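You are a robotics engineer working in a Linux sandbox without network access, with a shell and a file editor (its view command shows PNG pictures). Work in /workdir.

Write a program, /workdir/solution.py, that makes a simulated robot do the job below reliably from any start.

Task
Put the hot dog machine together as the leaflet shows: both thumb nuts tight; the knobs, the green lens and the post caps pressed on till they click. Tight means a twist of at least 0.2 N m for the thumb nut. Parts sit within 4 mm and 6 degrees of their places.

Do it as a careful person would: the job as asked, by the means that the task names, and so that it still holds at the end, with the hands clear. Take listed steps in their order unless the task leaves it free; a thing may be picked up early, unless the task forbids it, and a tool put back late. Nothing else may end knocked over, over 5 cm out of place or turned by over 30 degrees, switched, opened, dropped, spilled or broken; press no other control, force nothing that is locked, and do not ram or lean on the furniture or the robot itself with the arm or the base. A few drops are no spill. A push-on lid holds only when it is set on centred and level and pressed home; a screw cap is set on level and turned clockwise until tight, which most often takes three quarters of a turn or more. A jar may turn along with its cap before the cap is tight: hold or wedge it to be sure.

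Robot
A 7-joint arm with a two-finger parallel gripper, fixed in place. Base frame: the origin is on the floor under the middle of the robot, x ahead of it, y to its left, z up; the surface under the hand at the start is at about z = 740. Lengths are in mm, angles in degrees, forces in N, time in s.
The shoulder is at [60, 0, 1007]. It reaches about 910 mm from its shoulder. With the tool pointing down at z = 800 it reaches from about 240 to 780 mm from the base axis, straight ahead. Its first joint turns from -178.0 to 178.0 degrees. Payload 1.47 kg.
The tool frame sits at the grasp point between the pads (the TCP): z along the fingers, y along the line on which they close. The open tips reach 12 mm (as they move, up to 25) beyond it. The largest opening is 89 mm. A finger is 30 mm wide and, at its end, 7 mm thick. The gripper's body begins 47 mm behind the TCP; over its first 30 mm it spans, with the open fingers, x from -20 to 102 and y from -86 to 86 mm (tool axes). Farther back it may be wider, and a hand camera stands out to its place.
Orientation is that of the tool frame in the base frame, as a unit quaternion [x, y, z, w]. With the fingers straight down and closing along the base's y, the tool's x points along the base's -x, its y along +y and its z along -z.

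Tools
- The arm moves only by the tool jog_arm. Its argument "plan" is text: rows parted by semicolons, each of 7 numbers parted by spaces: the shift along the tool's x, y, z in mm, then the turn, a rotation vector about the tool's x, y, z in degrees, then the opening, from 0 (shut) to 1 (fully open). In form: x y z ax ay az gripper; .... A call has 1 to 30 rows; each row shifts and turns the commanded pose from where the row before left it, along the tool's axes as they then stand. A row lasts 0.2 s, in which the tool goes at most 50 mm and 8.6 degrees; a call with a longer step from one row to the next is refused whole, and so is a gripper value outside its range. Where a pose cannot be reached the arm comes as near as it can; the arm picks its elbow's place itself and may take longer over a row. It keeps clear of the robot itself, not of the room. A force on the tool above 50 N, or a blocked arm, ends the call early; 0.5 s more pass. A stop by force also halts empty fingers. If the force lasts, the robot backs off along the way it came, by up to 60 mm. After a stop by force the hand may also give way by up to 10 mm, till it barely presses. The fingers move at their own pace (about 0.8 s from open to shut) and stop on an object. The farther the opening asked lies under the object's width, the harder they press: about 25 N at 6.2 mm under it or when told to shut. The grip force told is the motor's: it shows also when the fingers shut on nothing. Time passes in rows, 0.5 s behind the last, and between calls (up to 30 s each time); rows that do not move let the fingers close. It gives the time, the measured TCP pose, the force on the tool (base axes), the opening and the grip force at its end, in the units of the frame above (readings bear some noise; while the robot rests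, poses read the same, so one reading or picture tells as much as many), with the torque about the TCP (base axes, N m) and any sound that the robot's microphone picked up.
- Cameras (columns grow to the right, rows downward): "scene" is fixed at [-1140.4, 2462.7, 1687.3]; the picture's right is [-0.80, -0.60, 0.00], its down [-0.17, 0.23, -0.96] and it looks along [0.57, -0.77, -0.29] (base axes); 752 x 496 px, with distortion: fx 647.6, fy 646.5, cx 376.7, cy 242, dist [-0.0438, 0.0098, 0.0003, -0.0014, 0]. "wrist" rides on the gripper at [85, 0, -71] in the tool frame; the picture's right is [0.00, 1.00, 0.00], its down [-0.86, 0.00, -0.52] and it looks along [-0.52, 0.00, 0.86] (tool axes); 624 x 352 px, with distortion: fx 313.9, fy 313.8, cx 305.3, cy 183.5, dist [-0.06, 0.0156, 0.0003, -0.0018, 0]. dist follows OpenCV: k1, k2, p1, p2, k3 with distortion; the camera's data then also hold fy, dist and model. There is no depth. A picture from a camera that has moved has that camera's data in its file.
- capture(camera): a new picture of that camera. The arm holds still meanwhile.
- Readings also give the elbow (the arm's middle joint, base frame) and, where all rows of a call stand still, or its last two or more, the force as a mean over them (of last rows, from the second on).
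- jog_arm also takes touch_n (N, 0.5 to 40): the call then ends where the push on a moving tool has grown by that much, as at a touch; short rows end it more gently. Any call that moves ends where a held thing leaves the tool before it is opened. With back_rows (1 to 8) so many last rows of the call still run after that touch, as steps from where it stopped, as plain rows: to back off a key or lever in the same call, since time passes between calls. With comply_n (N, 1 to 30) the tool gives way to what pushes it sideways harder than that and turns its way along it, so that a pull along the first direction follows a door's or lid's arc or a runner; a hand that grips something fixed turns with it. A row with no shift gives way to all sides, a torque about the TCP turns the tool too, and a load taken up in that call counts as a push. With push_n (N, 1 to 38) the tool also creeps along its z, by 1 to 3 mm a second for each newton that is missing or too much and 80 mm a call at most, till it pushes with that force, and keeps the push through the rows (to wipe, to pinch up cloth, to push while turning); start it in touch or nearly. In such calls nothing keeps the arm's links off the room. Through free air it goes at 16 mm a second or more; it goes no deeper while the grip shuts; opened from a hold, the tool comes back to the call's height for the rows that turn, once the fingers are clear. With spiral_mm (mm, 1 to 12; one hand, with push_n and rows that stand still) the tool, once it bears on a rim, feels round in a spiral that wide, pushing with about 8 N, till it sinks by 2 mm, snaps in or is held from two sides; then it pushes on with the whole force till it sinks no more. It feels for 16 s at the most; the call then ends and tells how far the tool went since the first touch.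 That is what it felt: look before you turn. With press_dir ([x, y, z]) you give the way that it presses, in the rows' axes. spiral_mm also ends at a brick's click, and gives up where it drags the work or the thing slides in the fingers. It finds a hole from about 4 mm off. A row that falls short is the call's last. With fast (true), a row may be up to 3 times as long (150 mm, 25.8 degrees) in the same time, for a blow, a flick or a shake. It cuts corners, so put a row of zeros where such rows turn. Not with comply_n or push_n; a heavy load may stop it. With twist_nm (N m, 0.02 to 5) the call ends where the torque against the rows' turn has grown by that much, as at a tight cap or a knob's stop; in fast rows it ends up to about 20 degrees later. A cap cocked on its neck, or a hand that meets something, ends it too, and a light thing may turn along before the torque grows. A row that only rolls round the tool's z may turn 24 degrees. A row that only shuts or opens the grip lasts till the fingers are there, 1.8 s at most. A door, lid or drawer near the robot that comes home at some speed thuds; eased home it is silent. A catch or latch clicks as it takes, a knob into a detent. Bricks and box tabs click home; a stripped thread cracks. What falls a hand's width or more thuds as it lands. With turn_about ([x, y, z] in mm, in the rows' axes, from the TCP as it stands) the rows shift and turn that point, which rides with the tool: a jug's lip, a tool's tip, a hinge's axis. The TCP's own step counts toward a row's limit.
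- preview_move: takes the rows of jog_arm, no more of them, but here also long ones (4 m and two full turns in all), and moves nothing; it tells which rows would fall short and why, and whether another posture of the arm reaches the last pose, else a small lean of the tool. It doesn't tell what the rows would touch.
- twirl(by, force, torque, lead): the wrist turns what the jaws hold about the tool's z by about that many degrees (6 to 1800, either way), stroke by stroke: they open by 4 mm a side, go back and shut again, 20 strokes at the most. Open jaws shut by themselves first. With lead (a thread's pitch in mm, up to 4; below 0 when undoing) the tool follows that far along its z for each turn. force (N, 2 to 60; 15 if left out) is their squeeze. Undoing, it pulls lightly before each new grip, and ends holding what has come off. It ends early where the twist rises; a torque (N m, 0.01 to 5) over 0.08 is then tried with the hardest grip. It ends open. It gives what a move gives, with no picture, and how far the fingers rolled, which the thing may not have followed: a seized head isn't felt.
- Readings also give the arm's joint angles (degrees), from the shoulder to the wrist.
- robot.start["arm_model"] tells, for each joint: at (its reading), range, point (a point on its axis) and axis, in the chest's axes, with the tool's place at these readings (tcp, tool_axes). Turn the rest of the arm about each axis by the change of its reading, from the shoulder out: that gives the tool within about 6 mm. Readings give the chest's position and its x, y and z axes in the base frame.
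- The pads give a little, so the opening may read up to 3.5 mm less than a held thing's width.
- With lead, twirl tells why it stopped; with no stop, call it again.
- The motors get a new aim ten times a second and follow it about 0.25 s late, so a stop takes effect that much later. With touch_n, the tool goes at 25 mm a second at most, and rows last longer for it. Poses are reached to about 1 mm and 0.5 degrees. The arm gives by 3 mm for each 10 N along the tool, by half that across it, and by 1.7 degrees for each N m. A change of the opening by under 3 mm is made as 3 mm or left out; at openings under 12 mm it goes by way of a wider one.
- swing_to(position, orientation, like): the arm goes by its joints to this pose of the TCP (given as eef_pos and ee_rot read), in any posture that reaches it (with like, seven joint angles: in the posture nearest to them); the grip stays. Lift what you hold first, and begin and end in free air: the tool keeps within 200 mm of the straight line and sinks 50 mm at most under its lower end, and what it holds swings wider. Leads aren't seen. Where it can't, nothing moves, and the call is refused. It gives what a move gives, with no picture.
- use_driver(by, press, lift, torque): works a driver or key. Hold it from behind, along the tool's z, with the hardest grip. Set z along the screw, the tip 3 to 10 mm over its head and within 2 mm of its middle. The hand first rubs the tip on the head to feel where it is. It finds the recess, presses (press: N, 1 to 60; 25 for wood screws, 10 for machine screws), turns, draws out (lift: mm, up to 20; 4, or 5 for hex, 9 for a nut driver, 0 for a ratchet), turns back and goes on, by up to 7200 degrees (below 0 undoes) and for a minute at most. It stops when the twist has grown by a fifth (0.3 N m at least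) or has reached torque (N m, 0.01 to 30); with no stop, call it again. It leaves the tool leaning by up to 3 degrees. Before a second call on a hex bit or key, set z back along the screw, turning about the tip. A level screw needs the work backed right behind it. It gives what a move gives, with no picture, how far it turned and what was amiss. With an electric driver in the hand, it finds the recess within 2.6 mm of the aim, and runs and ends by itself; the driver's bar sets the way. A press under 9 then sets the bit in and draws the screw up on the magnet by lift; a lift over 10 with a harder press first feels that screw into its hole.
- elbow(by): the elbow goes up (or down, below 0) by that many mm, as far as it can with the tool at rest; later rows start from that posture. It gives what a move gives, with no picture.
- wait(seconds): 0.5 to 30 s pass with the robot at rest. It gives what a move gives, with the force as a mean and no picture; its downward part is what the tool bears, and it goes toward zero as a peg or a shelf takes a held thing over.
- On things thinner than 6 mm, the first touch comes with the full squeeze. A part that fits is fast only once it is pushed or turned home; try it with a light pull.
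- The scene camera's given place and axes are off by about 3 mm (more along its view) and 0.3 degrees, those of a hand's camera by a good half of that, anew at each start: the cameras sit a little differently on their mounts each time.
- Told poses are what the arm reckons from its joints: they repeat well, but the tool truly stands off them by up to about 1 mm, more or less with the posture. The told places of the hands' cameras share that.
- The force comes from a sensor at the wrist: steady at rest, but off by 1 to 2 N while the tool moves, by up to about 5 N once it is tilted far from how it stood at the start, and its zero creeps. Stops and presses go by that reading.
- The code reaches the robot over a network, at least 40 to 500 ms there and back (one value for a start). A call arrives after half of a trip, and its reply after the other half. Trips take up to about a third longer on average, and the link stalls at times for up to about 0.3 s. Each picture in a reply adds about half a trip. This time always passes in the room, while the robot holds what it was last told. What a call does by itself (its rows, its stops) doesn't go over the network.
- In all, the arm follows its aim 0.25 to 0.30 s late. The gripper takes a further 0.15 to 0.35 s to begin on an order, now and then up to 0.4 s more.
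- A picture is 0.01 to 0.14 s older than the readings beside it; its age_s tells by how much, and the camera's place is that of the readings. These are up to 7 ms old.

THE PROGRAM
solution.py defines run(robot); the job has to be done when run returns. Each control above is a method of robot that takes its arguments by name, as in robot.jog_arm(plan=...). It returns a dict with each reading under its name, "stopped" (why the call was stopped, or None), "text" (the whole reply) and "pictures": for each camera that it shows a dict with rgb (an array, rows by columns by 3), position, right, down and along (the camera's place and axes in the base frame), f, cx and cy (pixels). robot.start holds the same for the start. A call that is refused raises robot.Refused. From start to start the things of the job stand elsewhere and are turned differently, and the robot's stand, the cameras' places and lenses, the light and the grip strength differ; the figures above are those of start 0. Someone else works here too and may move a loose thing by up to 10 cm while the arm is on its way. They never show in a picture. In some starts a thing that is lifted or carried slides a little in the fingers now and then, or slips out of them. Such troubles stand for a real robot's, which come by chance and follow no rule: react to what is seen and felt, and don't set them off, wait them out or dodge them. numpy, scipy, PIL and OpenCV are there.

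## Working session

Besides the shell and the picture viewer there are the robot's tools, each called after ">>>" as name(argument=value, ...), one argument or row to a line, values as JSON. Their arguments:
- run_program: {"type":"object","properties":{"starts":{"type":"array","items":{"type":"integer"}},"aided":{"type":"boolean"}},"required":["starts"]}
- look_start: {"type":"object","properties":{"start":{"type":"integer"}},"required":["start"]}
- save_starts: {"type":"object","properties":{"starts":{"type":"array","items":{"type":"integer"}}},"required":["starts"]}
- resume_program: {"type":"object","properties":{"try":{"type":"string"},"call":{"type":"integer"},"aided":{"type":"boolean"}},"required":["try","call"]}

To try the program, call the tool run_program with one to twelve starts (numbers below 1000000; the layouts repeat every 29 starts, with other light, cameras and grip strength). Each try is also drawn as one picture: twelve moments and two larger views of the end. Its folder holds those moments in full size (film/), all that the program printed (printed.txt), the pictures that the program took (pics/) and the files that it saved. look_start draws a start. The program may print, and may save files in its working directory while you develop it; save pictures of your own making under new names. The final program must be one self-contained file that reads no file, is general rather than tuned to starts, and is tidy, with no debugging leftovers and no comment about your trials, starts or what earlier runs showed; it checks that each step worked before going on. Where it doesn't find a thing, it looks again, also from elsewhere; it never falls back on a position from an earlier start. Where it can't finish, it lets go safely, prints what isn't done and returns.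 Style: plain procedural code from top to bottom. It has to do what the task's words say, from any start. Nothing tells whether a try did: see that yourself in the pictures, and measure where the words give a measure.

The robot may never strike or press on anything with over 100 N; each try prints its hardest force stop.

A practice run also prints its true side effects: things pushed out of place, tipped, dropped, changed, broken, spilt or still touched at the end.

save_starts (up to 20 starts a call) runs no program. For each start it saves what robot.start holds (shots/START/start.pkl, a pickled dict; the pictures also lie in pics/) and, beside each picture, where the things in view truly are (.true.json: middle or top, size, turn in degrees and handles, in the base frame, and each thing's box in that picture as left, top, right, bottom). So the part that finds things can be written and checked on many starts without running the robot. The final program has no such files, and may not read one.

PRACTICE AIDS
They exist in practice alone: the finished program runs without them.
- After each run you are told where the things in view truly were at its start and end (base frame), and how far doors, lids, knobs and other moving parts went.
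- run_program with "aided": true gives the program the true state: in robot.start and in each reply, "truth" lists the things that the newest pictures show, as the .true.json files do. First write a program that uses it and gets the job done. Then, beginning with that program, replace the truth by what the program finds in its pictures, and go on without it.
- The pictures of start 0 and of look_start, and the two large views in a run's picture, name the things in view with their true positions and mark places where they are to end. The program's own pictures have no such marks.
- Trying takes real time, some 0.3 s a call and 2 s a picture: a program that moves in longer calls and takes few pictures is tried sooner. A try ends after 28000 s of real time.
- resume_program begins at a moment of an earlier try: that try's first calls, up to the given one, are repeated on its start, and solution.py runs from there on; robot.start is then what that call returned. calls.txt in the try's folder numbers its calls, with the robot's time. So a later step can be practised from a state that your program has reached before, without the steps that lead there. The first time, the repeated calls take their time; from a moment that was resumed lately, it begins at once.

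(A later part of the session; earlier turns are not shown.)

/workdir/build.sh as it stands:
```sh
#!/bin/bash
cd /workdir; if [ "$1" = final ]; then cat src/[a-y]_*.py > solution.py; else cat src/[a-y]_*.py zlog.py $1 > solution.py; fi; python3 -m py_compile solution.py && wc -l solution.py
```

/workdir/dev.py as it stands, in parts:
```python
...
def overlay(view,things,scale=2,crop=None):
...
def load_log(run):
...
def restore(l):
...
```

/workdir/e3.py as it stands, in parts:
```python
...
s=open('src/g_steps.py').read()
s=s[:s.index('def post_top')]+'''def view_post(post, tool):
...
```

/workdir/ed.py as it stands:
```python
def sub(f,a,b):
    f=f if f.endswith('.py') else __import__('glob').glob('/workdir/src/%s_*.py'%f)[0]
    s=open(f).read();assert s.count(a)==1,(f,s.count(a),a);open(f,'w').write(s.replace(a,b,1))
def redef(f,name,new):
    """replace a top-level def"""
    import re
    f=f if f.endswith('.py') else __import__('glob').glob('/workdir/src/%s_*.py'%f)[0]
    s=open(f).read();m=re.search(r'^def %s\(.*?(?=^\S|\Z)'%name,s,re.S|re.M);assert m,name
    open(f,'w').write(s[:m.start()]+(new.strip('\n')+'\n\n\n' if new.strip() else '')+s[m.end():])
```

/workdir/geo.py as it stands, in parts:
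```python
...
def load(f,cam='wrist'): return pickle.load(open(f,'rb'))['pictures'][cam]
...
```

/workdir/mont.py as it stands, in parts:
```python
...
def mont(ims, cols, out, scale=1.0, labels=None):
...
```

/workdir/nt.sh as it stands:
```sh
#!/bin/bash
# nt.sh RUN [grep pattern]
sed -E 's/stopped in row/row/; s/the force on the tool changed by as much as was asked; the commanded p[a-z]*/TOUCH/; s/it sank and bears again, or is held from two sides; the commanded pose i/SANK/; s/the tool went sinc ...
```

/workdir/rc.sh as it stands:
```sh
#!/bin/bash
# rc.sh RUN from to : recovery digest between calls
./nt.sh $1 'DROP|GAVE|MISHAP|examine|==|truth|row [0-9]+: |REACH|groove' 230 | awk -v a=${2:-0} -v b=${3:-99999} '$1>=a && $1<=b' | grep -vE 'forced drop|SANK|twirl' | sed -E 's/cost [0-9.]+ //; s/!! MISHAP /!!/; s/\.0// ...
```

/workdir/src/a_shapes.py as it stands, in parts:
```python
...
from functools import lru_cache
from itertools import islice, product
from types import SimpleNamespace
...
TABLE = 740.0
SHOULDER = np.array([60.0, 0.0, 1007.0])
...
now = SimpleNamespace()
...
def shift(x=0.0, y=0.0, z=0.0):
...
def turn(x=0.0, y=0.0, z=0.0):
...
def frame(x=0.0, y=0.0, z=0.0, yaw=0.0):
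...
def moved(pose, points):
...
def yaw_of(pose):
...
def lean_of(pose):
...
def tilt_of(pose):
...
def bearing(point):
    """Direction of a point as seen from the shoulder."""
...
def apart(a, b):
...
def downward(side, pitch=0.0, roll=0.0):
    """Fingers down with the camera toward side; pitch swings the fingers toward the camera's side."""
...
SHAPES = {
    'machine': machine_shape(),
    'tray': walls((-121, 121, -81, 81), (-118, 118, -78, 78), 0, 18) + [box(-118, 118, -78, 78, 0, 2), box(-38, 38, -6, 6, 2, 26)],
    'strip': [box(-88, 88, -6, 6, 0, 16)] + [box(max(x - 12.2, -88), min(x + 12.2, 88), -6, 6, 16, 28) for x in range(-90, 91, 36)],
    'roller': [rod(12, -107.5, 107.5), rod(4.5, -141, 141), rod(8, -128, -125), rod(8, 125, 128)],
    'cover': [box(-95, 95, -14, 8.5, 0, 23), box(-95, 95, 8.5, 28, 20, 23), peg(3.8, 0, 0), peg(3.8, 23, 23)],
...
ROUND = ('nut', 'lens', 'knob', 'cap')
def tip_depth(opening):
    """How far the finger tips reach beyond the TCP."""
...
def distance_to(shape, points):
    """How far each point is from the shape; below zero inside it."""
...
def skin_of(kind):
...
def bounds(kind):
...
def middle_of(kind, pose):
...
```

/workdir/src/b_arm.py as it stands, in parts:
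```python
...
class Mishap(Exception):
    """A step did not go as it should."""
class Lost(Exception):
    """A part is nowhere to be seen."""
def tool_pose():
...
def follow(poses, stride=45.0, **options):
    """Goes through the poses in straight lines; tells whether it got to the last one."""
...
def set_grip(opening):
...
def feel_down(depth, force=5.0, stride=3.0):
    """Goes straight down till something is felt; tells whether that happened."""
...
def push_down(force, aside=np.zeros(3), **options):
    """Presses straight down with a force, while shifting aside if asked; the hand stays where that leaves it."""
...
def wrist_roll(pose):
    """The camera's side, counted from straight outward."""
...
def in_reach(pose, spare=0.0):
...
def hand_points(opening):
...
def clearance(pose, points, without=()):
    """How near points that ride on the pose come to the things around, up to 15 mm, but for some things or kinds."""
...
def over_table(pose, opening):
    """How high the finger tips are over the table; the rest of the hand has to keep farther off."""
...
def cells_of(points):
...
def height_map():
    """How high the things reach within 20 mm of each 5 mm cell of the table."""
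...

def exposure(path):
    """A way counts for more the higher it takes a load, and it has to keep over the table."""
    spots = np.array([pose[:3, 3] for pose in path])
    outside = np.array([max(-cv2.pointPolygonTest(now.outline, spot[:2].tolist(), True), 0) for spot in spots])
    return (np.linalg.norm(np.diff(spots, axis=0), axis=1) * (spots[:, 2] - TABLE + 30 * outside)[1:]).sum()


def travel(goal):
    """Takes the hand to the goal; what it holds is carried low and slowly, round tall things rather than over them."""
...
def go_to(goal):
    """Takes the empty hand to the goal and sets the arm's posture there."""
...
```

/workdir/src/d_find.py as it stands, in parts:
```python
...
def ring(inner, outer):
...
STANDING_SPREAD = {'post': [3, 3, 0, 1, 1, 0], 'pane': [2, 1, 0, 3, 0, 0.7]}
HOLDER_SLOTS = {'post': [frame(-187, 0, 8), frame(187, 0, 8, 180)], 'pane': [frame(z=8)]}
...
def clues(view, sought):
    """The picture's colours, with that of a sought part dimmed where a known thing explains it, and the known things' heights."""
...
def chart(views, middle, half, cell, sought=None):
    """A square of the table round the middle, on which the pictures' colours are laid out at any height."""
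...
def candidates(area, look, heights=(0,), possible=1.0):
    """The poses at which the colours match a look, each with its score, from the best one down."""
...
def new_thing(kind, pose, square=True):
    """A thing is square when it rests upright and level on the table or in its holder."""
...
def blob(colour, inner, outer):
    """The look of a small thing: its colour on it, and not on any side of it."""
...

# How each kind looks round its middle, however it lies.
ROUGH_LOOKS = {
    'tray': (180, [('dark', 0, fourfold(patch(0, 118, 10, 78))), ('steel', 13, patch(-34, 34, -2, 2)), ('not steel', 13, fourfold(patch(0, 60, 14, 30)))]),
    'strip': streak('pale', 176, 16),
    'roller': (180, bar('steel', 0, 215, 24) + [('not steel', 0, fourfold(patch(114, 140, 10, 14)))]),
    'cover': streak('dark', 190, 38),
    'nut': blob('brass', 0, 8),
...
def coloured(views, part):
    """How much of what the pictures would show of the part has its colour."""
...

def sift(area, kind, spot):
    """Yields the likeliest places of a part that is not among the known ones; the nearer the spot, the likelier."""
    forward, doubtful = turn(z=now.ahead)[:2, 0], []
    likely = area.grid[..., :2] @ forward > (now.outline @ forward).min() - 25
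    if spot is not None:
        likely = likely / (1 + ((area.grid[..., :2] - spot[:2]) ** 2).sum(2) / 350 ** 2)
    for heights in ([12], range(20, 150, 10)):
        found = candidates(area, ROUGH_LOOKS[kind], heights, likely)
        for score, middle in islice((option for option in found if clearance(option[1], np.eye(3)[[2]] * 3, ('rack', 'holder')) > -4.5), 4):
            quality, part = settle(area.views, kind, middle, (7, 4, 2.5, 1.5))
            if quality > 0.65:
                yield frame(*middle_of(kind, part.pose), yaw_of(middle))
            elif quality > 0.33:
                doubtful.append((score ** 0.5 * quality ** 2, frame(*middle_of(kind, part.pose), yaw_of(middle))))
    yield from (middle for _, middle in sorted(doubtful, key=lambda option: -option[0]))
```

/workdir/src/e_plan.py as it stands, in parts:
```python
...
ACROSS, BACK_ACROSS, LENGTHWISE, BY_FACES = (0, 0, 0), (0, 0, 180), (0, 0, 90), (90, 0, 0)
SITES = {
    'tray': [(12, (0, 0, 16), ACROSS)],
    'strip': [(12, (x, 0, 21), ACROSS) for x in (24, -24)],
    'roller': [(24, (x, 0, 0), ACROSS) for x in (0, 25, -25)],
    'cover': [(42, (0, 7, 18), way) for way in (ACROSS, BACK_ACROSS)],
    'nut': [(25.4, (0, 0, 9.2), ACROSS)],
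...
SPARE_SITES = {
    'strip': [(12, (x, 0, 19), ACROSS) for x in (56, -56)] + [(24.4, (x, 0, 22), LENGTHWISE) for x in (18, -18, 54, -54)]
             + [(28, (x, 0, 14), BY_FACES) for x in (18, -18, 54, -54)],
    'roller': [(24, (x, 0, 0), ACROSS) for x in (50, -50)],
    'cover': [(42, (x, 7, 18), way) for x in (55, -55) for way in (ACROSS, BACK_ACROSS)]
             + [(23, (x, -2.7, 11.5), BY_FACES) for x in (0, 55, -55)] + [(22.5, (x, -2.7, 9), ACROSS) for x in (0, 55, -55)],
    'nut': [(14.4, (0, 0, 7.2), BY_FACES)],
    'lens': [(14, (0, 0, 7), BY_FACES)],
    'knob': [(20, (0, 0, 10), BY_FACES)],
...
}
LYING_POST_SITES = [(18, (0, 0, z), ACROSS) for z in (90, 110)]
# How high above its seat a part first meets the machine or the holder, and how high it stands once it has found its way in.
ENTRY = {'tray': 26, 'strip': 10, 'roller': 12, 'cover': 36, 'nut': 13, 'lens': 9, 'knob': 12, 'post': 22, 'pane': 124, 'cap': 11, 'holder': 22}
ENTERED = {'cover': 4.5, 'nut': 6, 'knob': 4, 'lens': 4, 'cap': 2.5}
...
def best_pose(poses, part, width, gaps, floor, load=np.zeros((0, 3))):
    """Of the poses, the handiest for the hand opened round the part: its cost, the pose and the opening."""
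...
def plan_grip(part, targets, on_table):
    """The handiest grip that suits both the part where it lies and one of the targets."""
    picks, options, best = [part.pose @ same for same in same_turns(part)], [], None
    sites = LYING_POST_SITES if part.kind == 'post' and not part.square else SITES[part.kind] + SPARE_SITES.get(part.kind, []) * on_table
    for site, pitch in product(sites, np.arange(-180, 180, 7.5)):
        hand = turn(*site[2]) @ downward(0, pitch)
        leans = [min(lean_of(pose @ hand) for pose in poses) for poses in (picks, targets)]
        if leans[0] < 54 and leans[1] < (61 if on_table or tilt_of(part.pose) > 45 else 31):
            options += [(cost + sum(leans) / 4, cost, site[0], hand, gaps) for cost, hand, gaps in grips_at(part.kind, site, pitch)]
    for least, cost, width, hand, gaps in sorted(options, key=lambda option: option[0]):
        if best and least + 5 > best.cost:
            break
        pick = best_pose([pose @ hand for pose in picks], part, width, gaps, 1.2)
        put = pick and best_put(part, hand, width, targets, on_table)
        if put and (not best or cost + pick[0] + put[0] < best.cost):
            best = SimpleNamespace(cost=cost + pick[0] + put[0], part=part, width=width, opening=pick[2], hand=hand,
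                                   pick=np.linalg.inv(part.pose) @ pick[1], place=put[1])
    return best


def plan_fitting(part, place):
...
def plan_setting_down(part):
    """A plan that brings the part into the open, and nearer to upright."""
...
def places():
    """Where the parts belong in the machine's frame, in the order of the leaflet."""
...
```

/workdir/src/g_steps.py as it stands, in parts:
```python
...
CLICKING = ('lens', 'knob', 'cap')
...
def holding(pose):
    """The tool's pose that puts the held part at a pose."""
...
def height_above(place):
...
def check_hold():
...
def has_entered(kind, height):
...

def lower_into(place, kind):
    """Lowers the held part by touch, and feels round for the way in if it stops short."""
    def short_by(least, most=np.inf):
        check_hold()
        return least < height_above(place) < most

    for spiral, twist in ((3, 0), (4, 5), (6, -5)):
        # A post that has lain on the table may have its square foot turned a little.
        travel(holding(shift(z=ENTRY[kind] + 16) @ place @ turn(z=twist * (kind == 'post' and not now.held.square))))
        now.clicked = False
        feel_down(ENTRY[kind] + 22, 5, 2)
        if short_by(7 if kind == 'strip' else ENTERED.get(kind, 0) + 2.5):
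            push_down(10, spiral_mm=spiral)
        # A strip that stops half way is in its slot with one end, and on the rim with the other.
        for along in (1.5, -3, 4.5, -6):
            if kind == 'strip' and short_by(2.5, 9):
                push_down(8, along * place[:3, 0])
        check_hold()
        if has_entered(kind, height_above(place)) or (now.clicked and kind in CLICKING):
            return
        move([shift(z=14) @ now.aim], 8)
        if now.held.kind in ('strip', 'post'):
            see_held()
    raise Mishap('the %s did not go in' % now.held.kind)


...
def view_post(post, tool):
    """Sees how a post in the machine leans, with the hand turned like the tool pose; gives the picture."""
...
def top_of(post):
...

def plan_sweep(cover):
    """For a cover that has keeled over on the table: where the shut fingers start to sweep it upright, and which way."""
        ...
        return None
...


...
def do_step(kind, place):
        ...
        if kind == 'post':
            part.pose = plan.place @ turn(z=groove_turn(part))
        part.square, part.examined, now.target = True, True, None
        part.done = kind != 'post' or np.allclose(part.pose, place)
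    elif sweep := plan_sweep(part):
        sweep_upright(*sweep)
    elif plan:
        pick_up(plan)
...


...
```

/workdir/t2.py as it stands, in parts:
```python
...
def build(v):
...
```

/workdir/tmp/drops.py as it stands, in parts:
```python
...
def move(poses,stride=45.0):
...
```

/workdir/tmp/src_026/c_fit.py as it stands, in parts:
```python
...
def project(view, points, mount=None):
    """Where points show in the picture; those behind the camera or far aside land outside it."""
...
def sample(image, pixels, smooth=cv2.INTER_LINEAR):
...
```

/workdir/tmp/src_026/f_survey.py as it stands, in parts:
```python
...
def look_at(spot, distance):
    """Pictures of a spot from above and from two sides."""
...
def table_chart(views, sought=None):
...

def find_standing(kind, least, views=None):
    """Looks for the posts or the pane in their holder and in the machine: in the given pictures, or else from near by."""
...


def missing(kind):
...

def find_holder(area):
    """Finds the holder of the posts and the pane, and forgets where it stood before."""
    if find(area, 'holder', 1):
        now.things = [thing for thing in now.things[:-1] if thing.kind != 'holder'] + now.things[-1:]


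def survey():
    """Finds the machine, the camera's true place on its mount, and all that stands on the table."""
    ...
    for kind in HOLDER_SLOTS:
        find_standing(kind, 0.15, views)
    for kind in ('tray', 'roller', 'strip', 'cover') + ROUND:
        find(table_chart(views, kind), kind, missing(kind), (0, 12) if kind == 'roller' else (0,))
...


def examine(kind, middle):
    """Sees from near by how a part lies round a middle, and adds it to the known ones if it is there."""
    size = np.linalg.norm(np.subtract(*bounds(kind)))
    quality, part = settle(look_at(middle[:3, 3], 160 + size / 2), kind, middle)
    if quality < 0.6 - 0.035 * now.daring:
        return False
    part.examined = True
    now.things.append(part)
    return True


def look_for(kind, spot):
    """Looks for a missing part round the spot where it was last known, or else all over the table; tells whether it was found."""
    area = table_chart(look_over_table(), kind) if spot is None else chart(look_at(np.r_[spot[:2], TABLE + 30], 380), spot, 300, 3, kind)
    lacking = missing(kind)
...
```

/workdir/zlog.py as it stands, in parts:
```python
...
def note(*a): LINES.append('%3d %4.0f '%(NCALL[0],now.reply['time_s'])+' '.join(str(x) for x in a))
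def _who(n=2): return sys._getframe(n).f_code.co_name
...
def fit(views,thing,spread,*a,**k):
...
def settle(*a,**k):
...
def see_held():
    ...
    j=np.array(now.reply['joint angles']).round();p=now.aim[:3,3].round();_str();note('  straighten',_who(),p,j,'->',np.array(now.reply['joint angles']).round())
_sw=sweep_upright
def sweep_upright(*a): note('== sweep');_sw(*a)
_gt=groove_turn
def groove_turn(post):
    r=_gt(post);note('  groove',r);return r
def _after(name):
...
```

```bash
cd /workdir && export OMP_NUM_THREADS=1 && cat > e5.py <<'EOF'
from ed import *
# --- arm
redef('b', 'exposure', '''
def exposure(path):
    """A way counts for more the higher it takes a load, and it has to keep over the table and off the robot."""
    spots = np.array([pose[:3, 3] for pose in path])
    outside = np.array([max(-off_edge(spot), 0) for spot in spots])
    cramped = np.maximum(330 - np.linalg.norm(spots[:, :2] - SHOULDER[:2], axis=1), 0)
    return (np.linalg.norm(np.diff(spots, axis=0), axis=1) * (spots[:, 2] - TABLE + 30 * outside + 2 * cramped)[1:]).sum()
''')
sub('b', '''def exposure(path):''', '''def off_edge(spot):
    """How far a spot lies inside the part of the table that things have been seen on."""
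    return cv2.pointPolygonTest(now.outline, spot[:2].tolist(), True)


def exposure(path):''')
# --- finding posts at any slope
sub('d', '''# How each kind looks round its middle, however it lies.''', '''def leaning_post(slope):
    """The look of a post that rises at a slope."""
    spots = [(round(along * np.sin(np.radians(slope)), -1), along * np.cos(np.radians(slope))) for along in (0, -58, 58)]
    return 360 if slope < 90 else 1, ([('steel', rise, ring(0, 5) + [run, 0]) for rise, run in spots]
                                      + [('not steel', rise, ring(0, 3) + [run, side]) for (rise, run), side in product(spots[1:], (-20, 20))])


# How each kind looks round its middle, however it lies.''')
redef('d', 'sift', '''
def sift(area, kind, spot):
    """Yields the likeliest places of a part that is not among the known ones; the nearer the spot, the likelier."""
    forward, doubtful = turn(z=now.ahead)[:2, 0], []
    likely = area.grid[..., :2] @ forward > (now.outline @ forward).min() - 25
    if spot is not None:
        likely = likely / (1 + ((area.grid[..., :2] - spot[:2]) ** 2).sum(2) / 350 ** 2)
    searches = [(0, [12]), (0, range(20, 150, 10))]
    if kind == 'post':
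        searches += [(90, (75, 130, 180)), (30, range(40, 150, 10)), (50, range(60, 150, 10)), (70, range(70, 150, 20))]
    for slope, heights in searches:
        found = candidates(area, leaning_post(slope) if slope else ROUGH_LOOKS[kind], heights, likely)
        free = (option for option in found if clearance(option[1], np.eye(3)[[2]] * 3, ('rack', 'holder')) > -4.5)
        for score, middle in islice(free, 2 if slope else 4):
            quality, part = settle(area.views, kind, middle @ turn(y=-slope), (7, 4, 2.5, 1.5))
            if quality > 0.33:
                middle = frame(*middle_of(kind, part.pose), yaw_of(middle)) @ turn(y=-slope)
                if quality > 0.65:
                    yield middle
                else:
                    doubtful.append((score ** 0.5 * quality ** 2, middle))
    yield from (middle for _, middle in sorted(doubtful, key=lambda option: -option[0]))
''')
redef('f', 'examine', '''
def examine(kind, middle):
    """Sees from near by how a part lies round a middle, and adds it to the known ones if it is there."""
    views = look_at(middle[:3, 3], 160 + np.linalg.norm(np.subtract(*bounds(kind))) / 2)
    quality, part = settle(views, kind, middle)
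    if quality < 0.6 - 0.035 * now.daring:
        return False
    if kind == 'post' and abs(part.pose[2, 2]) > 0.05:
        feet = [fit(views, part, [0, 0, 1, 0, 0, 10], (3, 2, 1.5), part.pose @ turn(z=spin), near=part.pose[:3, 3]) for spin in (0, 22, 45, 67)]
        part.pose, part.square = max(feet, key=lambda option: option[1])[0], False
    part.examined = True
    now.things.append(part)
    return True
''')
# --- sites
sub('e', "    'nut': [(14.4, (0, 0, 7.2), BY_FACES)],\n", "    'post': [(18, (0, 0, z), ACROSS) for z in (70, 50, 36, 130)],\n    'nut': [(14.4, (0, 0, 7.2), BY_FACES)],\n")
sub('e', "    sites = LYING_POST_SITES if part.kind == 'post' and not part.square else SITES[part.kind] + SPARE_SITES.get(part.kind, []) * on_table\n",
"    sites = (FALLEN_POST_SITES if part.kind == 'post' and not part.square else SITES[part.kind]) + SPARE_SITES.get(part.kind, []) * on_table\n")
sub('e', "LYING_POST_SITES = ", "FALLEN_POST_SITES = ")
# --- steps
redef('g', 'lower_into', '''
def lower_into(place, kind):
    """Lowers the held part by touch, and feels round for the way in if it stops short."""
    part = now.held
    for spiral, twist in ((3, 0), (4, 5), (6, -5)):
        # The square foot of a post that has fallen may be turned a little more than was seen.
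        travel(holding(shift(z=ENTRY[kind] + 16) @ place @ turn(z=twist * (kind == 'post' and not part.square))))
        now.clicked = sank = False
        feel_down(ENTRY[kind] + 22, 5, 2)
        check_hold()
        if height_above(place) > ENTERED.get(kind, 0) + 2.5:
            push_down(10, spiral_mm=spiral)
            sank = 'it sank' in str(now.reply['stopped'])
            check_hold()
        if has_entered(kind, height_above(place)) or (now.clicked and kind in CLICKING) or (sank and kind == 'strip'):
            return
        move([shift(z=14) @ now.aim], 8)
        if part.kind == 'post':
            see_held()
    raise Mishap('the %s did not go in' % part.kind)
''')
redef('g', 'plan_sweep', '''
def plan_stroke(part, spot, heading, length):
    """How the shut fingers can push a part at a spot along a heading: the cost, the pose to start from and the stroke."""
    way, poses = turn(z=heading)[:3, 0], []
    for side, pitch in product(range(0, 360, 90), (0, 15, 30, 45, -30, -45)):
        pose = shift(*spot) @ downward(heading + side, pitch) @ shift(z=-tip_depth(0))
        pose = shift(z=spot[2] - TABLE - over_table(pose, 0)) @ pose
        while distance_to(SHAPES[part.kind], moved(np.linalg.inv(part.pose) @ pose, hand_points(0))).min() < 6:
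            pose = shift(*-3 * way) @ pose
        if all(in_reach(later) and clearance(later, hand_points(0), [part]) > 1 for later in (shift(*s * length * way) @ pose for s in (0.5, 1))):
            poses.append(pose)
    best = best_pose(poses, part, 0, (0,), 1)
    return best and (best[0], best[1], length * way)


def plan_sweep(cover):
    """A stroke that sweeps a cover upright which has keeled over on the table."""
    heights = moved(cover.pose, skin_of('cover'))[:, 2]
    if cover.kind != 'cover' or not 25 < tilt_of(cover.pose) < 110 or heights.min() > TABLE + 4:
        return None
    heading = np.degrees(np.arctan2(-cover.pose[1, 2], -cover.pose[0, 2]))
    if clearance(shift(*25 * turn(z=heading)[:3, 0]) @ cover.pose, skin_of('cover'), [cover]) > 0:
        return plan_stroke(cover, np.r_[middle_of('cover', cover.pose)[:2], heights.max() - 5], heading, 42)


def plan_shove(part):
    """A stroke that pushes a part out of a corner where the fingers can't get round it."""
    middle, skin = middle_of(part.kind, part.pose), moved(part.pose, skin_of(part.kind))
    crowding, options = cv2.blur(height_map(), (25, 25)), []
    reach = skin[np.linalg.norm(skin - middle, axis=1).argmax()] - middle
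    for heading, share in product(range(0, 360, 30), (0,) if part.kind in ROUND else (0, -0.6, 0.6)):
        spot, way = middle + share * reach, turn(z=heading)[:3, 0]
        free = all(clearance(shift(*length * way + [0, 0, 3]), skin, [part]) > 0 for length in (15, 30, 45))
        under = skin[np.linalg.norm((skin - spot)[:, :2], axis=1) < 20, 2].min()
        if free and off_edge(middle + 60 * way) > 0 and (stroke := plan_stroke(part, np.r_[spot[:2], under + 3], heading, 45)):
            options.append((stroke[0] + crowding[cells_of((middle + stroke[2])[None])][0] + 10 * abs(share), *stroke[1:]))
    return min(options, key=lambda option: option[0], default=None)
''')
redef('g', 'sweep_upright', '''
def push_along(start, stroke):
    go_to(shift(z=40) @ start)
    set_grip(0)
    if not feel_down(40, 6, 5):
        follow([shift(*stroke) @ now.aim], 4, touch_n=8)
    move([shift(z=40) @ now.aim], 15)
''')
sub('g', """    elif sweep := plan_sweep(part):
        sweep_upright(*sweep)
    elif plan:""", """    elif stroke := plan_sweep(part) or (not plan and part.examined and part.kind != 'pane' and plan_shove(part)):
        push_along(*stroke[1:])
    elif plan:""")
sub('b', "off_edge(spot):", "within_table(spot):")
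sub('b', "-off_edge(spot)", "-within_table(spot)")
sub('g', "off_edge(", "within_table(")
sub('zlog.py', "_sw=sweep_upright\ndef sweep_upright(*a): note('== sweep');_sw(*a)", "_sw=push_along\ndef push_along(*a): note('== stroke',a[0][:3,3].round(),'lean %.0f'%lean_of(a[0]),a[1].round());_sw(*a)")
EOF
python3 e5.py && ./build.sh && cat tmp/drops.py && cat > t54.py <<'EOF'
from dev import *
import dev
L=load_log('027_start107');v=restore(L[42]);now.free_patch=L[42]['patch']
part=new_thing('lens',frame(655,148.5,740,7));now.things.append(part);part.examined=True
t=time.time();print(plan_setting_down(part),time.time()-t);t=time.time();s=plan_shove(part);print(s[0],s[1][:3,3],lean_of(s[1]),wrist_roll(s[1]),s[2],time.time()-t)
part.pose=shift(*s[2]*39/45)@part.pose;p=plan_fitting(part,now.machine.pose@frame(0,-138,54));print(p and p.cost)
L=load_log('027_start112');vs=[restore(l) for l in L[72:75]];now.free_patch=L[72]['patch']
dev.look_at=lambda *a:vs
t=time.time();print(examine('post',frame(556,-126,763)),time.time()-t);part=now.things[-1];print(part.pose.round(2))
t=time.time();p=plan_setting_down(part);print(p and (p.cost,p.hand[:3,3],lean_of(part.pose@p.pick)),time.time()-t);t=time.time();s=plan_shove(part);print(s[0],s[1][:3,3],lean_of(s[1]),wrist_roll(s[1]),s[2],time.time()-t)
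L=load_log('027_start107');vs=[restore(l) for l in L[102:105]]
t=time.time();area=chart(vs,np.array([405,-242,0]),300,3,'post')
for m in islice(sift(area,'post',np.array([405,-242,0])),3): print(m[:3,3],m[:3,0],time.time()-t)
EOF
python3 t54.py
```

```text
1663 solution.py

# ---- dev harness: forced drops
import random
DROP=dict(left={},rng=random.Random(),every=1)
_move=move
def move(poses,stride=45.0):
    if now.held and stride==24 and _who(3)=='fit_part' and DROP['left'].get(now.held.kind,0)>0:
        DROP['left'][now.held.kind]-=1
        n=DROP['rng'].randint(1,max(1,len(poses)-2));_move(poses[:n],stride)
        note('@@ DROP',now.held.kind,'step %d/%d'%(n,len(poses)),(tool_pose()@now.grasp)[:3,3].round())
        w=now.width;now.grip=w+10;jog([np.zeros(6)]*3);follow([shift(z=20)@now.aim]);now.width=-50;set_grip(0)
        raise Mishap('forced drop')
    _move(poses,stride)
_survey=survey
def survey():
    _survey();DROP['rng'].seed(int(now.machine.pose[0,3]*1000));DROP['left']=dict(tray=1,strip=1,roller=2,cover=1,nut=2,lens=2,knob=2,post=1,cap=2)

    return True

_persist=persist
def persist(tries,action,*a):
    if action is not do_step: return _persist(tries,action,*a)
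    if not _persist(7,action,*a):
        note('@@ GAVE UP',a[0]);print('gave up',a[0])
        if now.held: _persist(1,put_back)
        now.target=None
        if a[0] in('strip','post'): return False
    return True
None 11.440731048583984
815.6160945231834 [676.65 141.   783.78] 45.0 -59.16508657431784 [-38.97 -22.5    0.  ] 0.9343032836914062
None
True 2.51340913772583
[[   0.2     0.01   -0.98  629.7 ]
 [  -0.01   -1.     -0.02 -125.06]
 [  -0.98    0.01   -0.2   777.54]
 [   0.      0.      0.      1.  ]]
None 64.88094067573547
788.7021610687677 [ 599.42 -108.6   802.52] 45.0 -62.29557900861545 [ -0. -45.   0.] 4.20658278465271
[ 227.52 -161.71  868.86] [0. 1. 0.] 44.687472343444824
```

```bash
cd /workdir && export OMP_NUM_THREADS=1 && cat > t55.py <<'EOF'
from dev import *
L=load_log('027_start107');vs=[restore(l) for l in L[102:105]]
area=chart(vs,np.array([405,-242,0]),300,3,'post')
for sc,m in islice(candidates(area,leaning_post(90),(75,130,180)),4):
    q,p=settle(vs,'post',m@turn(y=-90),(7,4,2.5,1.5));print(sc,m[:3,3],q,p and (middle_of('post',p.pose),tilt_of(p.pose),coloured(vs,p)))
p=new_thing('post',frame(439,-250,740,-91));print(fit(vs,p,[3,3,0,0,0,0])[1],coloured(vs,p))
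ims=[overlay(v,[],1.2) for v in vs]+[cv2.cvtColor(cv2.resize((clues(v,'post')[0]['steel']*255).astype(np.uint8),None,fx=1.2,fy=1.2),cv2.COLOR_GRAY2RGB) for v in vs]
mont([ims[i] for i in(0,3,1,4,2,5)],2,'tmp/a.png',1,list('abcdef'))
EOF
python3 t55.py
```

```text
0.3789563759247995 [234. -98. 870.] 0.2571428571428571 (array([233.22, -96.01, 875.22]), np.float64(11.986688044764065), np.float32(0.5665763))
0.33827901510700703 [ 255. -191.  870.] 0.25279642058165547 (array([ 256.05, -190.38,  869.69]), np.float64(10.799526269046567), np.float32(0.441642))
0.2470679689778455 [ 270. -233.  920.] 0.3383838383838384 (array([ 270.11, -229.54,  925.93]), np.float64(169.26351159958853), np.float32(0.46916422))
0.23483274523931244 [ 195. -239.  815.] 0.40611353711790393 (array([ 193.72, -242.89,  823.77]), np.float64(178.0527904760206), np.float32(0.80383843))
0.7465986394557823 0.13330927
```

View /workdir/tmp/a.png

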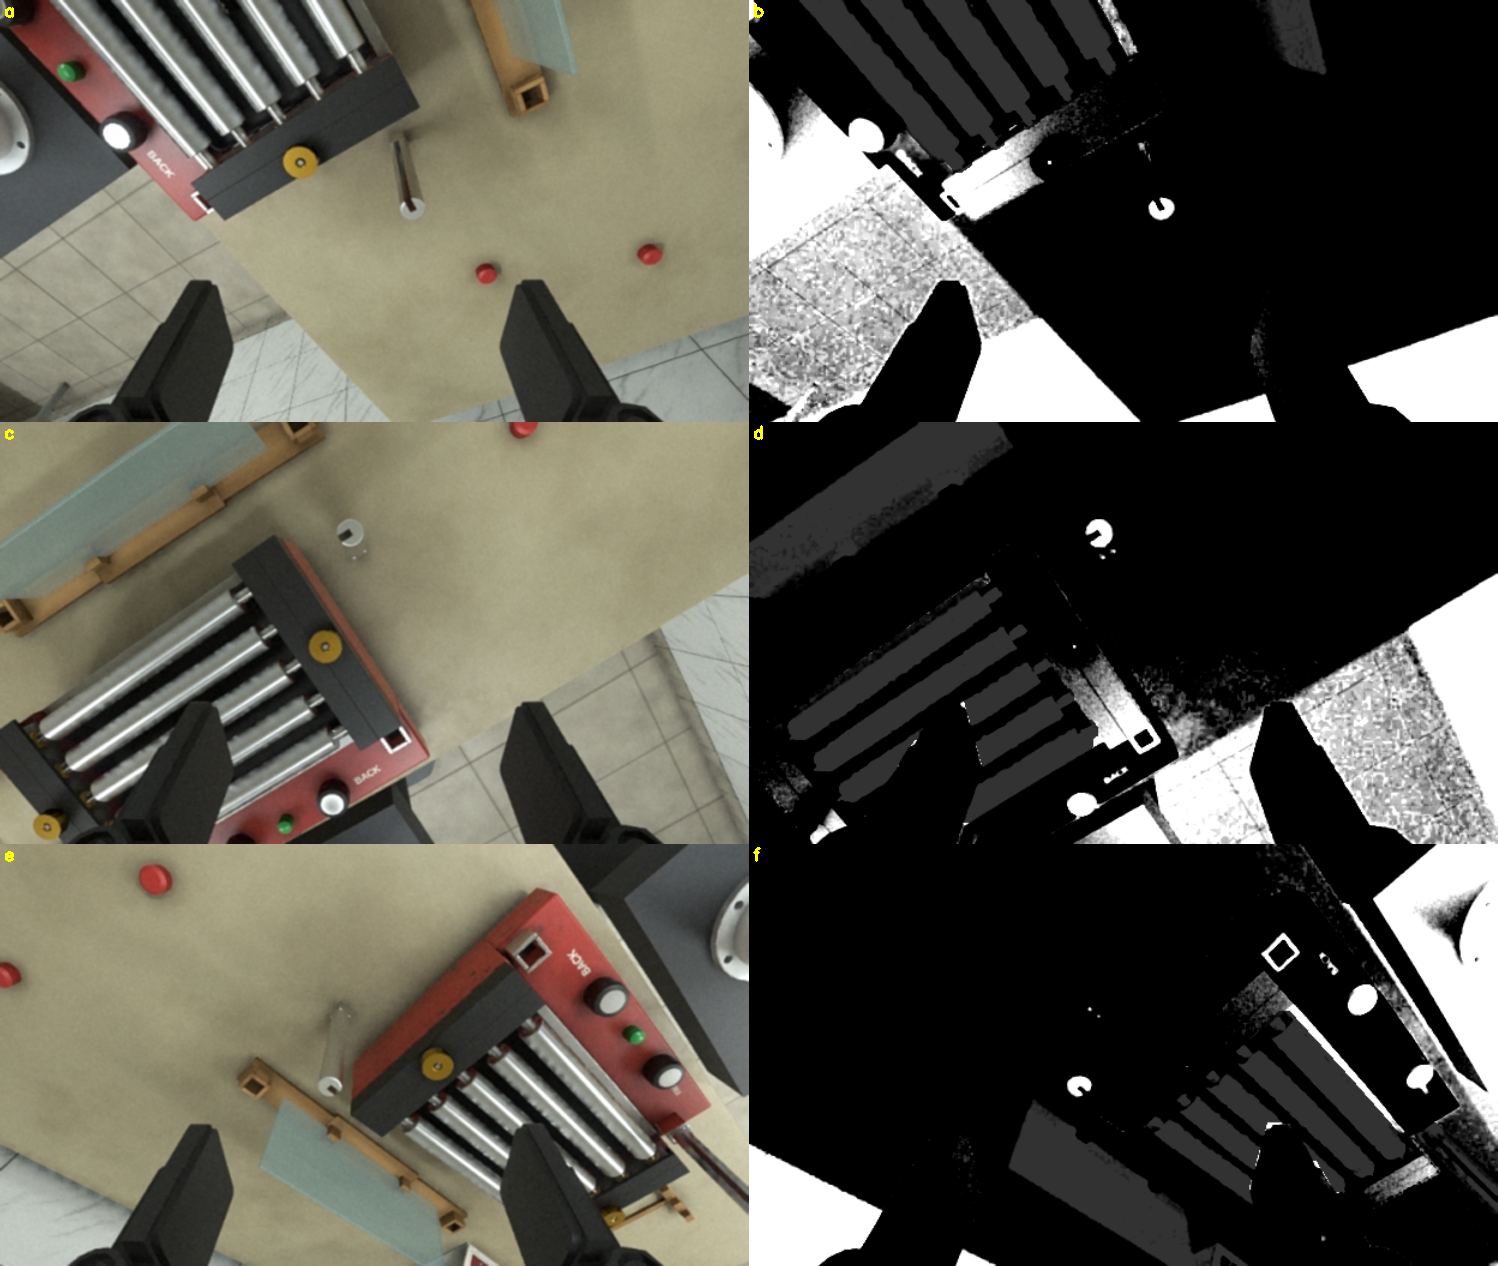

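```bash
cd /workdir && export OMP_NUM_THREADS=1 && cat > e6.py <<'EOF'
from ed import *
sub('d', "        searches += [(90, (75, 130, 180)), (30, range(40, 150, 10)), (50, range(60, 150, 10)), (70, range(70, 150, 20))]\n",
"        searches += [(30, range(40, 150, 10)), (50, range(60, 150, 10))]\n")
sub('d', """    return 360 if slope < 90 else 1, ([('steel', rise, ring(0, 5) + [run, 0]) for rise, run in spots]
                                      + [('not steel', rise, ring(0, 3) + [run, side]) for (rise, run), side in product(spots[1:], (-20, 20))])""",
"""    return 360, ([('steel', rise, ring(0, 5) + [run, 0]) for rise, run in spots]
                 + [('not steel', rise, ring(0, 3) + [run, side]) for (rise, run), side in product(spots[1:], (-20, 20))])""")
redef('f', 'find_standing', '''
def groove_turn(post, views, step):
    """By how many steps the groove, a dark slot in a post's bright top, is turned from where it was thought to be."""
    slot = np.array([list(product((2.5, 4, 5.5, 7), (-2, -1, 0, 1, 2), [150]))])
    return min(range(0, 360, step), key=lambda angle: sum(sample(view.image, project(view, moved(post.pose @ turn(z=angle), slot))).mean() for view in views))


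def find_standing(kind, poses, views=None):
    """Looks for a post or the pane standing at each of the poses: in the given pictures, or else from near by."""
    for pose in poses:
        if missing(kind) and all(other.kind != kind or apart(other.pose, pose) > 20 for other in now.things):
            thing, top = new_thing(kind, pose), moved(pose, bounds(kind)[1] * [0, 0, 1])
            now.things.append(thing)
            pictures, thing.examined = views or look_at(top, 200), not views
            thing.pose, quality = fit(pictures, thing, STANDING_SPREAD[kind], near=None if views else top)
            if kind == 'post' and not views:
                thing.pose, quality = fit(pictures, thing, STANDING_SPREAD[kind], start=thing.pose @ turn(z=groove_turn(thing, pictures, 2)), near=top)
            if quality < (0.15 if views else 0.5):
                now.things.pop()


def holder_slots(kind):
    return [thing.pose @ slot for thing in now.things if thing.kind == 'holder' for slot in HOLDER_SLOTS[kind]]
''')
sub('f', "        find_standing(kind, 0.15, views)\n", "        find_standing(kind, holder_slots(kind), views)\n")
sub('f', """        find_holder(area)
        find_standing(kind, 0.5)
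""", """        find_holder(area)
        if kind == 'post':
            # An upright post mirrors what is round it, and only its top shows as steel.
            find_standing(kind, [shift(z=-150) @ top for score, top in islice(candidates(area, blob('steel', 0, 6), (150, 158, 204, 258)), 2) if score > 0.45])
        if missing(kind) == lacking:
            find_standing(kind, holder_slots(kind) + [now.machine.pose @ place for other, place in places() if other == kind])
""")
redef('g', 'groove_turn', '')
sub('g', "            part.pose = plan.place @ turn(z=groove_turn(part))\n",
"            part.pose = plan.place @ turn(z=groove_turn(part, [view_post(part, downward(bearing(place[:3, 3])))], 90))\n")
sub('g', "(kind == 'post' and not part.square)", "(kind == 'post' and part.examined)")
redef('g', 'plan_shove', '''
def plan_shove(part):
    """A stroke that pushes a part out of a corner where the fingers can't get round it."""
    middle, skin, options = middle_of(part.kind, part.pose), moved(part.pose, skin_of(part.kind)), []
    reach, hand = skin[np.linalg.norm(skin - middle, axis=1).argmax()] - middle, hand_points(50)
    sides = np.degrees(np.arctan2(reach[1], reach[0])) + np.arange(0, 360, 30 if part.kind in ROUND else 180)
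    for heading in range(0, 360, 15):
        way = turn(z=heading)[:3, 0]
        if within_table(middle + 60 * way) > 0 and all(clearance(shift(*length * way + [0, 0, 3]), skin, [part]) > 0 for length in (15, 30, 45)):
            room = max(clearance(shift(*middle + 40 * way + [0, 0, 25]) @ downward(side), hand, [part]) for side in sides)
            for share in (0,) if part.kind in ROUND else (0, -0.6, 0.6):
                spot = middle + share * reach
                spot[2] = skin[np.linalg.norm((skin - spot)[:, :2], axis=1) < 20, 2].min() + 3
                if stroke := plan_stroke(part, spot, heading, 46):
                    options.append((stroke[0] - room + 10 * abs(share), *stroke[1:]))
    return min(options, key=lambda option: option[0], default=None)
''')
sub('zlog.py', "def groove_turn(post):\n    r=_gt(post);", "def groove_turn(*a):\n    r=_gt(*a);")
EOF
python3 e6.py && ./build.sh && cat > t54.py <<'EOF'
from dev import *
import dev
L=load_log('027_start107');v=restore(L[42]);now.free_patch=L[42]['patch']
part=new_thing('lens',frame(655,148.5,740,7));now.things.append(part);part.examined=True
t=time.time();s=plan_shove(part);print(s[0],s[1][:3,3],lean_of(s[1]),wrist_roll(s[1]),s[2],time.time()-t)
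part.pose=shift(*s[2]*39/45)@part.pose;p=plan_fitting(part,now.machine.pose@frame(0,-138,54));print(p and p.cost)
L=load_log('027_start112');vs=[restore(l) for l in L[72:75]];now.free_patch=L[72]['patch']
dev.look_at=lambda *a:vs
t=time.time();print(examine('post',frame(556,-126,763)),time.time()-t);part=now.things[-1]
t=time.time();s=plan_shove(part);print(s[0],s[1][:3,3],lean_of(s[1]),wrist_roll(s[1]),s[2],time.time()-t)
for run,i,spot in (('027_start107',102,(405,-242,0)),('027_start112',54,(626,-125,0))):
  L=load_log(run);vs=[restore(l) for l in L[i:i+3]];print([l['tag'] for l in L[i:i+3]])
  area=chart(vs,np.array(spot),300,3,'post')
  print([(round(s,2),m[:3,3]) for s,m in islice(candidates(area, blob('steel', 0, 6), (150, 158, 204, 258)), 4)])
L=load_log('027_start107');vs=[restore(l) for l in L[102:105]];p=new_thing('post',frame(439,-250,740,0));p.pose,q=fit(vs,p,STANDING_SPREAD['post']);print(q,groove_turn(p,vs,2))
vs=[restore(l) for l in L[117:126]];area=table_chart(vs,'post');print([(round(s,2),m[:3,3]) for s,m in islice(candidates(area, blob('steel', 0, 6), (150, 158, 204, 258)), 4)])
# groove accuracy on near views of standing posts
for run,i in (('027_start104',87),('027_start97',88)):
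  L=load_log(run);vs=[restore(l) for l in L[i:i+3]];p=now.things[-1];p.pose,q=fit(vs,p,STANDING_SPREAD['post'],near=top_of(p));print(p.kind,q,yaw_of(p.pose)+groove_turn(p,vs,2),[(t['centre'],t['yaw']) for t in L[i]['truth'] if 'post' in t['name'] and 'guard' in t['name']])
EOF
python3 t54.py
```

```text
1674 solution.py
16.324237579665372 [676.65 141.   783.78] 45.0 -59.16508657431784 [-39.84 -23.     0.  ] 2.3924763202667236
45.293446867903185
True 2.556297779083252
20.484987699523206 [ 655.05 -112.45  780.94] 29.999999999999993 -54.715575542058446 [-44.43 -11.91   0.  ] 8.249102115631104
['look_from/look_at ', 'look_from/look_at ', 'look_from/look_at ']
[(np.float64(0.9), array([ 438., -254.,  890.])), (np.float64(0.77), array([ 267., -200.,  944.])), (np.float64(0.75), array([ 330., -176.,  998.])), (np.float64(0.71), array([ 285., -134.,  898.]))]
['look_from/look_at ', 'look_from/look_at ', 'look_from/look_at ']
[(np.float64(0.93), array([488., -80., 944.])), (np.float64(0.59), array([ 404., -155.,  998.])), (np.float64(0.56), array([524., -92., 898.])), (np.float64(0.53), array([449., -68., 998.]))]
0.7772108843537415 86
[(np.float64(0.92), array([ 291.93, -164.42,  944.  ])), (np.float64(0.92), array([ 271.93, -140.42,  898.  ])), (np.float64(0.88), array([ 315.93, -188.42,  998.  ])), (np.float64(0.86), array([287.93, 119.58, 944.  ]))]
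post 0.7797637045678089 447.4057957529788 [([605.0, 278.0, 823.0], 90.0), ([602.0, -96.0, 823.0], -90.0)]
post 0.6728475874601646 -91.68282299559445 [([566.0, 53.0, 823.0], 86.0), ([291.0, 55.0, 870.0], 85.0)]
```

```bash
cd /workdir && export OMP_NUM_THREADS=1 && cat > e7.py <<'EOF'
from ed import *
sub('g', "            room = max(clearance(shift(*middle + 40 * way + [0, 0, 25]) @ downward(side), hand, [part]) for side in sides)\n",
"            room = sum(max(clearance(shift(*middle + length * way + [0, 0, 25]) @ downward(side), hand, [part]) for side in sides) for length in (40, 80))\n")
sub('g', "- middle, hand_points(50)", "- middle, hand_points(40)")
sub('f', "def find_standing(kind, poses, views=None):", "def find_standing(kind, poses, views=None, step=90):")
sub('f', "groove_turn(thing, pictures, 2)", "groove_turn(thing, pictures, step)")
sub('f', """        if kind == 'post':
            # An upright post mirrors what is round it, and only its top shows as steel.
            find_standing(kind, [shift(z=-150) @ top for score, top in islice(candidates(area, blob('steel', 0, 6), (150, 158, 204, 258)), 2) if score > 0.45])
""", """        if kind == 'post':
            find_standing(kind, islice(upright_posts(area), 2), step=2)
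""")
sub('d', '''def sift(area, kind, spot):''', '''def upright_posts(area):
    """Where a post may stand on the bare table; it mirrors what is round it, and only its top shows as steel."""
    feet = (shift(z=-150) @ top for score, top in takewhile(lambda option: option[0] > 0.5, candidates(area, blob('steel', 0, 6), [150])))
    return (foot for foot in feet if within_table(foot[:3, 3]) > -25 and clearance(foot, skin_of('post')) > 0)


def sift(area, kind, spot):''')
sub('a', "from itertools import islice, product", "from itertools import islice, product, takewhile")
EOF
python3 e7.py && ./build.sh && sed -i "s/\[(round(s,2),m\[:3,3\]) for s,m in islice(candidates(area, blob('steel', 0, 6), (150, 158, 204, 258)), 4)\]/[m[:3,3] for m in upright_posts(area)]/" t54.py && python3 t54.py | head -9; ./rc.sh 027_start113 | grep -E 'post|knob'; ./rc.sh 027_start105 | grep -E 'post'; ./rc.sh 027_start109 | grep -E 'post'; ./rc.sh 027_start115 | grep -E 'post'; python3 - <<'EOF'
import sys;sys.path.insert(0,'/workdir')
from dev import *
for r in (113,105,109,115):
    print(r,[(l['call'],l['tag'][-14:]) for l in load_log('027_start%d'%r) if l['tag'].endswith('post')][:3])
EOF
```

```text
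1679 solution.py
21.80656594520913 [676.65 141.   783.78] 45.0 -59.16508657431784 [-39.84 -23.     0.  ] 2.935192346572876
45.293446867903185
True 2.6651670932769775
9.651749389125444 [ 594.58 -112.24  802.52] 45.0 -49.14729007683982 [ 11.91 -44.43   0.  ] 8.059457778930664
['look_from/look_at ', 'look_from/look_at ', 'look_from/look_at ']
[array([ 438., -254.,  740.]), array([ 234., -224.,  740.]), array([ 261., -260.,  740.])]
['look_from/look_at ', 'look_from/look_at ', 'look_from/look_at ']
[]
0.7772108843537415 86
373 == knob at [ 638 -365 740] open 50 roll 2 -2 lean 0 0 fit_part
396 == knob at [ 710 -231 740] open 50 roll 5 -2 lean 0 0 fit_part
418 == post at [ 604 -186 748] open 34 roll 109 -122 lean 0 0 fit_part
440 == post at [604 188 748] open 34 roll -109 119 lean 0 0 fit_part
415 == post at [530 114 748] open 34 roll -102 -117 lean 0 0 fit_part
440 == post at [ 540 -260 748] open 34 roll 120 135 lean 0 0 fit_part
423 == post at [547 -59 748] open 34 roll 97 -135 lean 0 0 fit_part
447 == post at [543 315 748] open 34 roll -123 116 lean 0 0 fit_part
371 == post at [584 -72 748] open 34 roll 102 -142 lean 0 0 fit_part
398 == post at [556 302 748] open 34 roll -117 99 lean 0 0 fit_part
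113 [(422, 'ook_above post'), (426, 'p/pick_up post'), (440, 'ook_above post')]
105 [(422, 'ook_above post'), (426, 'p/pick_up post'), (440, 'ook_above post')]
109 [(427, 'ook_above post'), (432, 'p/pick_up post'), (447, 'ook_above post')]
115 [(376, 'ook_above post'), (380, 'p/pick_up post'), (398, 'ook_above post')]
```

```bash
cd /workdir && export OMP_NUM_THREADS=1 && cat > res2.py <<'EOF'
"""python3 res2.py 'dict(post=2)' stopkind RUN:CALL ... : a build that resumes from any of these moments, with forced drops"""
import sys,pickle,glob,os,numpy as np
T=lambda a:None if a is None else np.round(a,6).tolist()
S=[]
for rc in sys.argv[3:]:
    run,call=rc.split(':');call=int(call)
    L=pickle.load(open(glob.glob('/workdir/runs/%s/log.pkl'%run)[0],'rb'));l=[x for x in L if x['call']==call][0]
    first=[x for x in L if x['tag'].endswith('tray')][0]
    S.append(dict(call=call,tool=T(l['tool']),mount=T(l['mount']),colour=T(l['colour']),patch=T(l['patch']),grip=float(l['grip']),
        things=[(k,T(p),d,s) for (k,p,h,d),s in zip(l['things'],l['square'])],first=[(k,T(p)) for k,p,h,d in first['things']]))
open('/workdir/tmp/res_extra.py','w').write('''
import random
STATES=%r
DROP=dict(left=%s,rng=random.Random());STOP=%r
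def survey():
    s=min(STATES,key=lambda s:np.abs(np.array(s['tool'])-tool_pose()).sum());NCALL[0]=s['call']
    now.mount=np.array(s['mount']);now.table_colour=np.array(s['colour']);now.free_patch=np.array(s['patch']);now.grip=s['grip']
    now.things=[SimpleNamespace(**dict(vars(new_thing(k,np.array(p),q)),done=d)) for k,p,d,q in s['things']]
    now.machine=[t for t in now.things if t.kind=='machine'][0];p=now.machine.pose
    now.ahead=bearing(p[:3,3])+(yaw_of(p)-bearing(p[:3,3]))%%180-90
    now.outline=cv2.convexHull(np.vstack([moved(np.array(p),skin_of(k))[:,:2] for k,p in s['first'][1:]]).astype(np.float32))
    return True
class Enough(BaseException): pass
_do=do_step;SEEN=set()
def do_step(kind,place):
    if any(t.kind==kind and t.done and apart(t.pose,place)<12 for t in now.things): return True
    if kind==STOP: raise Lost('enough')
    key=(kind,round(place[0,3]),round(place[1,3]))
    if key not in SEEN: SEEN.add(key);DROP['armed']=DROP['left'].get(kind,0)
    return _do(kind,place)
_move=move
def move(poses,stride=45.0):
    if now.held and stride==24 and len(poses)>6 and _who(3) in('lower_into','lower_pane') and DROP.get('armed',0)>0:
        DROP['armed']-=1
        n=DROP['rng'].randint(1,len(poses)-4);_move(poses[:n],stride)
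        note('@@ DROP',now.held.kind,'step %%d/%%d'%%(n,len(poses)),(tool_pose()@now.grasp)[:3,3].round())
        now.grip=now.width+10;follow(poses[n:n+3],stride);follow([shift(z=20)@now.aim]);now.width=-50;set_grip(0)
        raise Mishap('forced drop')
    _move(poses,stride)
'''%(S,sys.argv[1],sys.argv[2]))
os.system('cd /workdir && ./build.sh tmp/res_extra.py')
EOF
python3 res2.py 'dict(post=1)' pane 027_start113:422 027_start105:422 027_start109:427 027_start115:376
```

```text
1708 solution.py
```

>>> resume_program(
  try="027_start113",
  call=422,
  aided=true,
)

```text
start 113: the program ran to its end; ended at 5459 s after 1670 calls; force stops 1, the hardest at 50 N; side effects: none; picture: runs/028_start113/film.png
truly, at the start (base frame, mm): hot dog machine middle [390.0, -8.0, 800.0], turned -93.0 degrees; grease tray middle [442.0, -280.0, 753.0], turned 0.0 degrees; steel roller middle [443.0, 399.0, 764.0], turned -14.0 degrees; steel roller middle [432.0, 359.0, 764.0], turned -14.0 degrees; steel roller middle [421.0, 316.0, 764.0], turned -14.0 degrees; steel roller middle [410.0, 271.0, 764.0], turned -14.0 degrees; steel roller middle [399.0, 229.0, 764.0], turned -14.0 degrees; bearing strip middle [371.0, 603.0, 754.0], turned 95.0 degrees; bearing cover middle [317.0, -474.0, 751.0], turned -172.0 degrees; guard post middle [605.0, 187.0, 823.0], turned 90.0 degrees; bearing strip middle [342.0, 545.0, 754.0], turned 93.0 degrees; bearing cover middle [525.0, -562.0, 751.0], turned -82.0 degrees; guard post middle [605.0, -187.0, 823.0], turned -90.0 degrees; guard pane middle [607.0, 0.0, 804.0], turned -90.0 degrees; thumb nut middle [627.0, -240.0, 747.0], turned -61.0 degrees; heat knob middle [711.0, -231.0, 750.0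], turned -148.0 degrees
truly, at the end (base frame, mm): hot dog machine middle [388.0, -8.0, 800.0], turned -92.0 degrees; grease tray middle [421.0, -8.0, 803.0], turned 88.0 degrees; steel roller middle [492.0, -12.0, 835.0], turned 88.0 degrees; steel roller middle [457.0, -10.0, 835.0], turned 88.0 degrees; steel roller middle [420.0, -11.0, 835.0], turned 88.0 degrees; steel roller middle [384.0, -7.0, 835.0], turned 88.0 degrees; steel roller middle [348.0, -6.0, 835.0], turned 88.0 degrees; bearing strip middle [426.0, 126.0, 829.0], turned 88.0 degrees; bearing cover middle [427.0, 135.0, 836.0], turned 88.0 degrees; guard post middle [314.0, 143.0, 870.0], turned 88.0 degrees; bearing strip middle [416.0, -145.0, 829.0], turned 88.0 degrees; bearing cover middle [414.0, -153.0, 836.0], turned -92.0 degrees; guard post middle [604.0, -178.0, 823.0], turned -90.0 degrees; guard pane middle [608.0, 0.0, 804.0], turned -90.0 degrees; heat knob middle [280.0, -64.0, 807.0], turned -152.0 degrees; thumb nut middle [418.0, 179.0, 747.0], turned -179.0 degrees
Trouble: the post is not where it was
find holder 0 of 1
Trouble: forced drop
find holder 0 of 1
Trouble: the fingers met something beside the post
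find holder 0 of 1
Trouble: the fingers met something beside the post
find holder 0 of 1
Trouble: the fingers met something beside the post
find holder 0 of 1
Trouble: the fingers met something beside the post
find holder 0 of 1
Trouble: the fingers met something beside the post
find holder 0 of 1
Trouble: the arm was stopped on its way
Trouble: the post is not where it was
find holder 0 of 1
Trouble: the arm was stopped on its way
Trouble: no post was found
Not done: post, pane, cap, cap
done 16 calls 2058 pics 534 cpu 969
```

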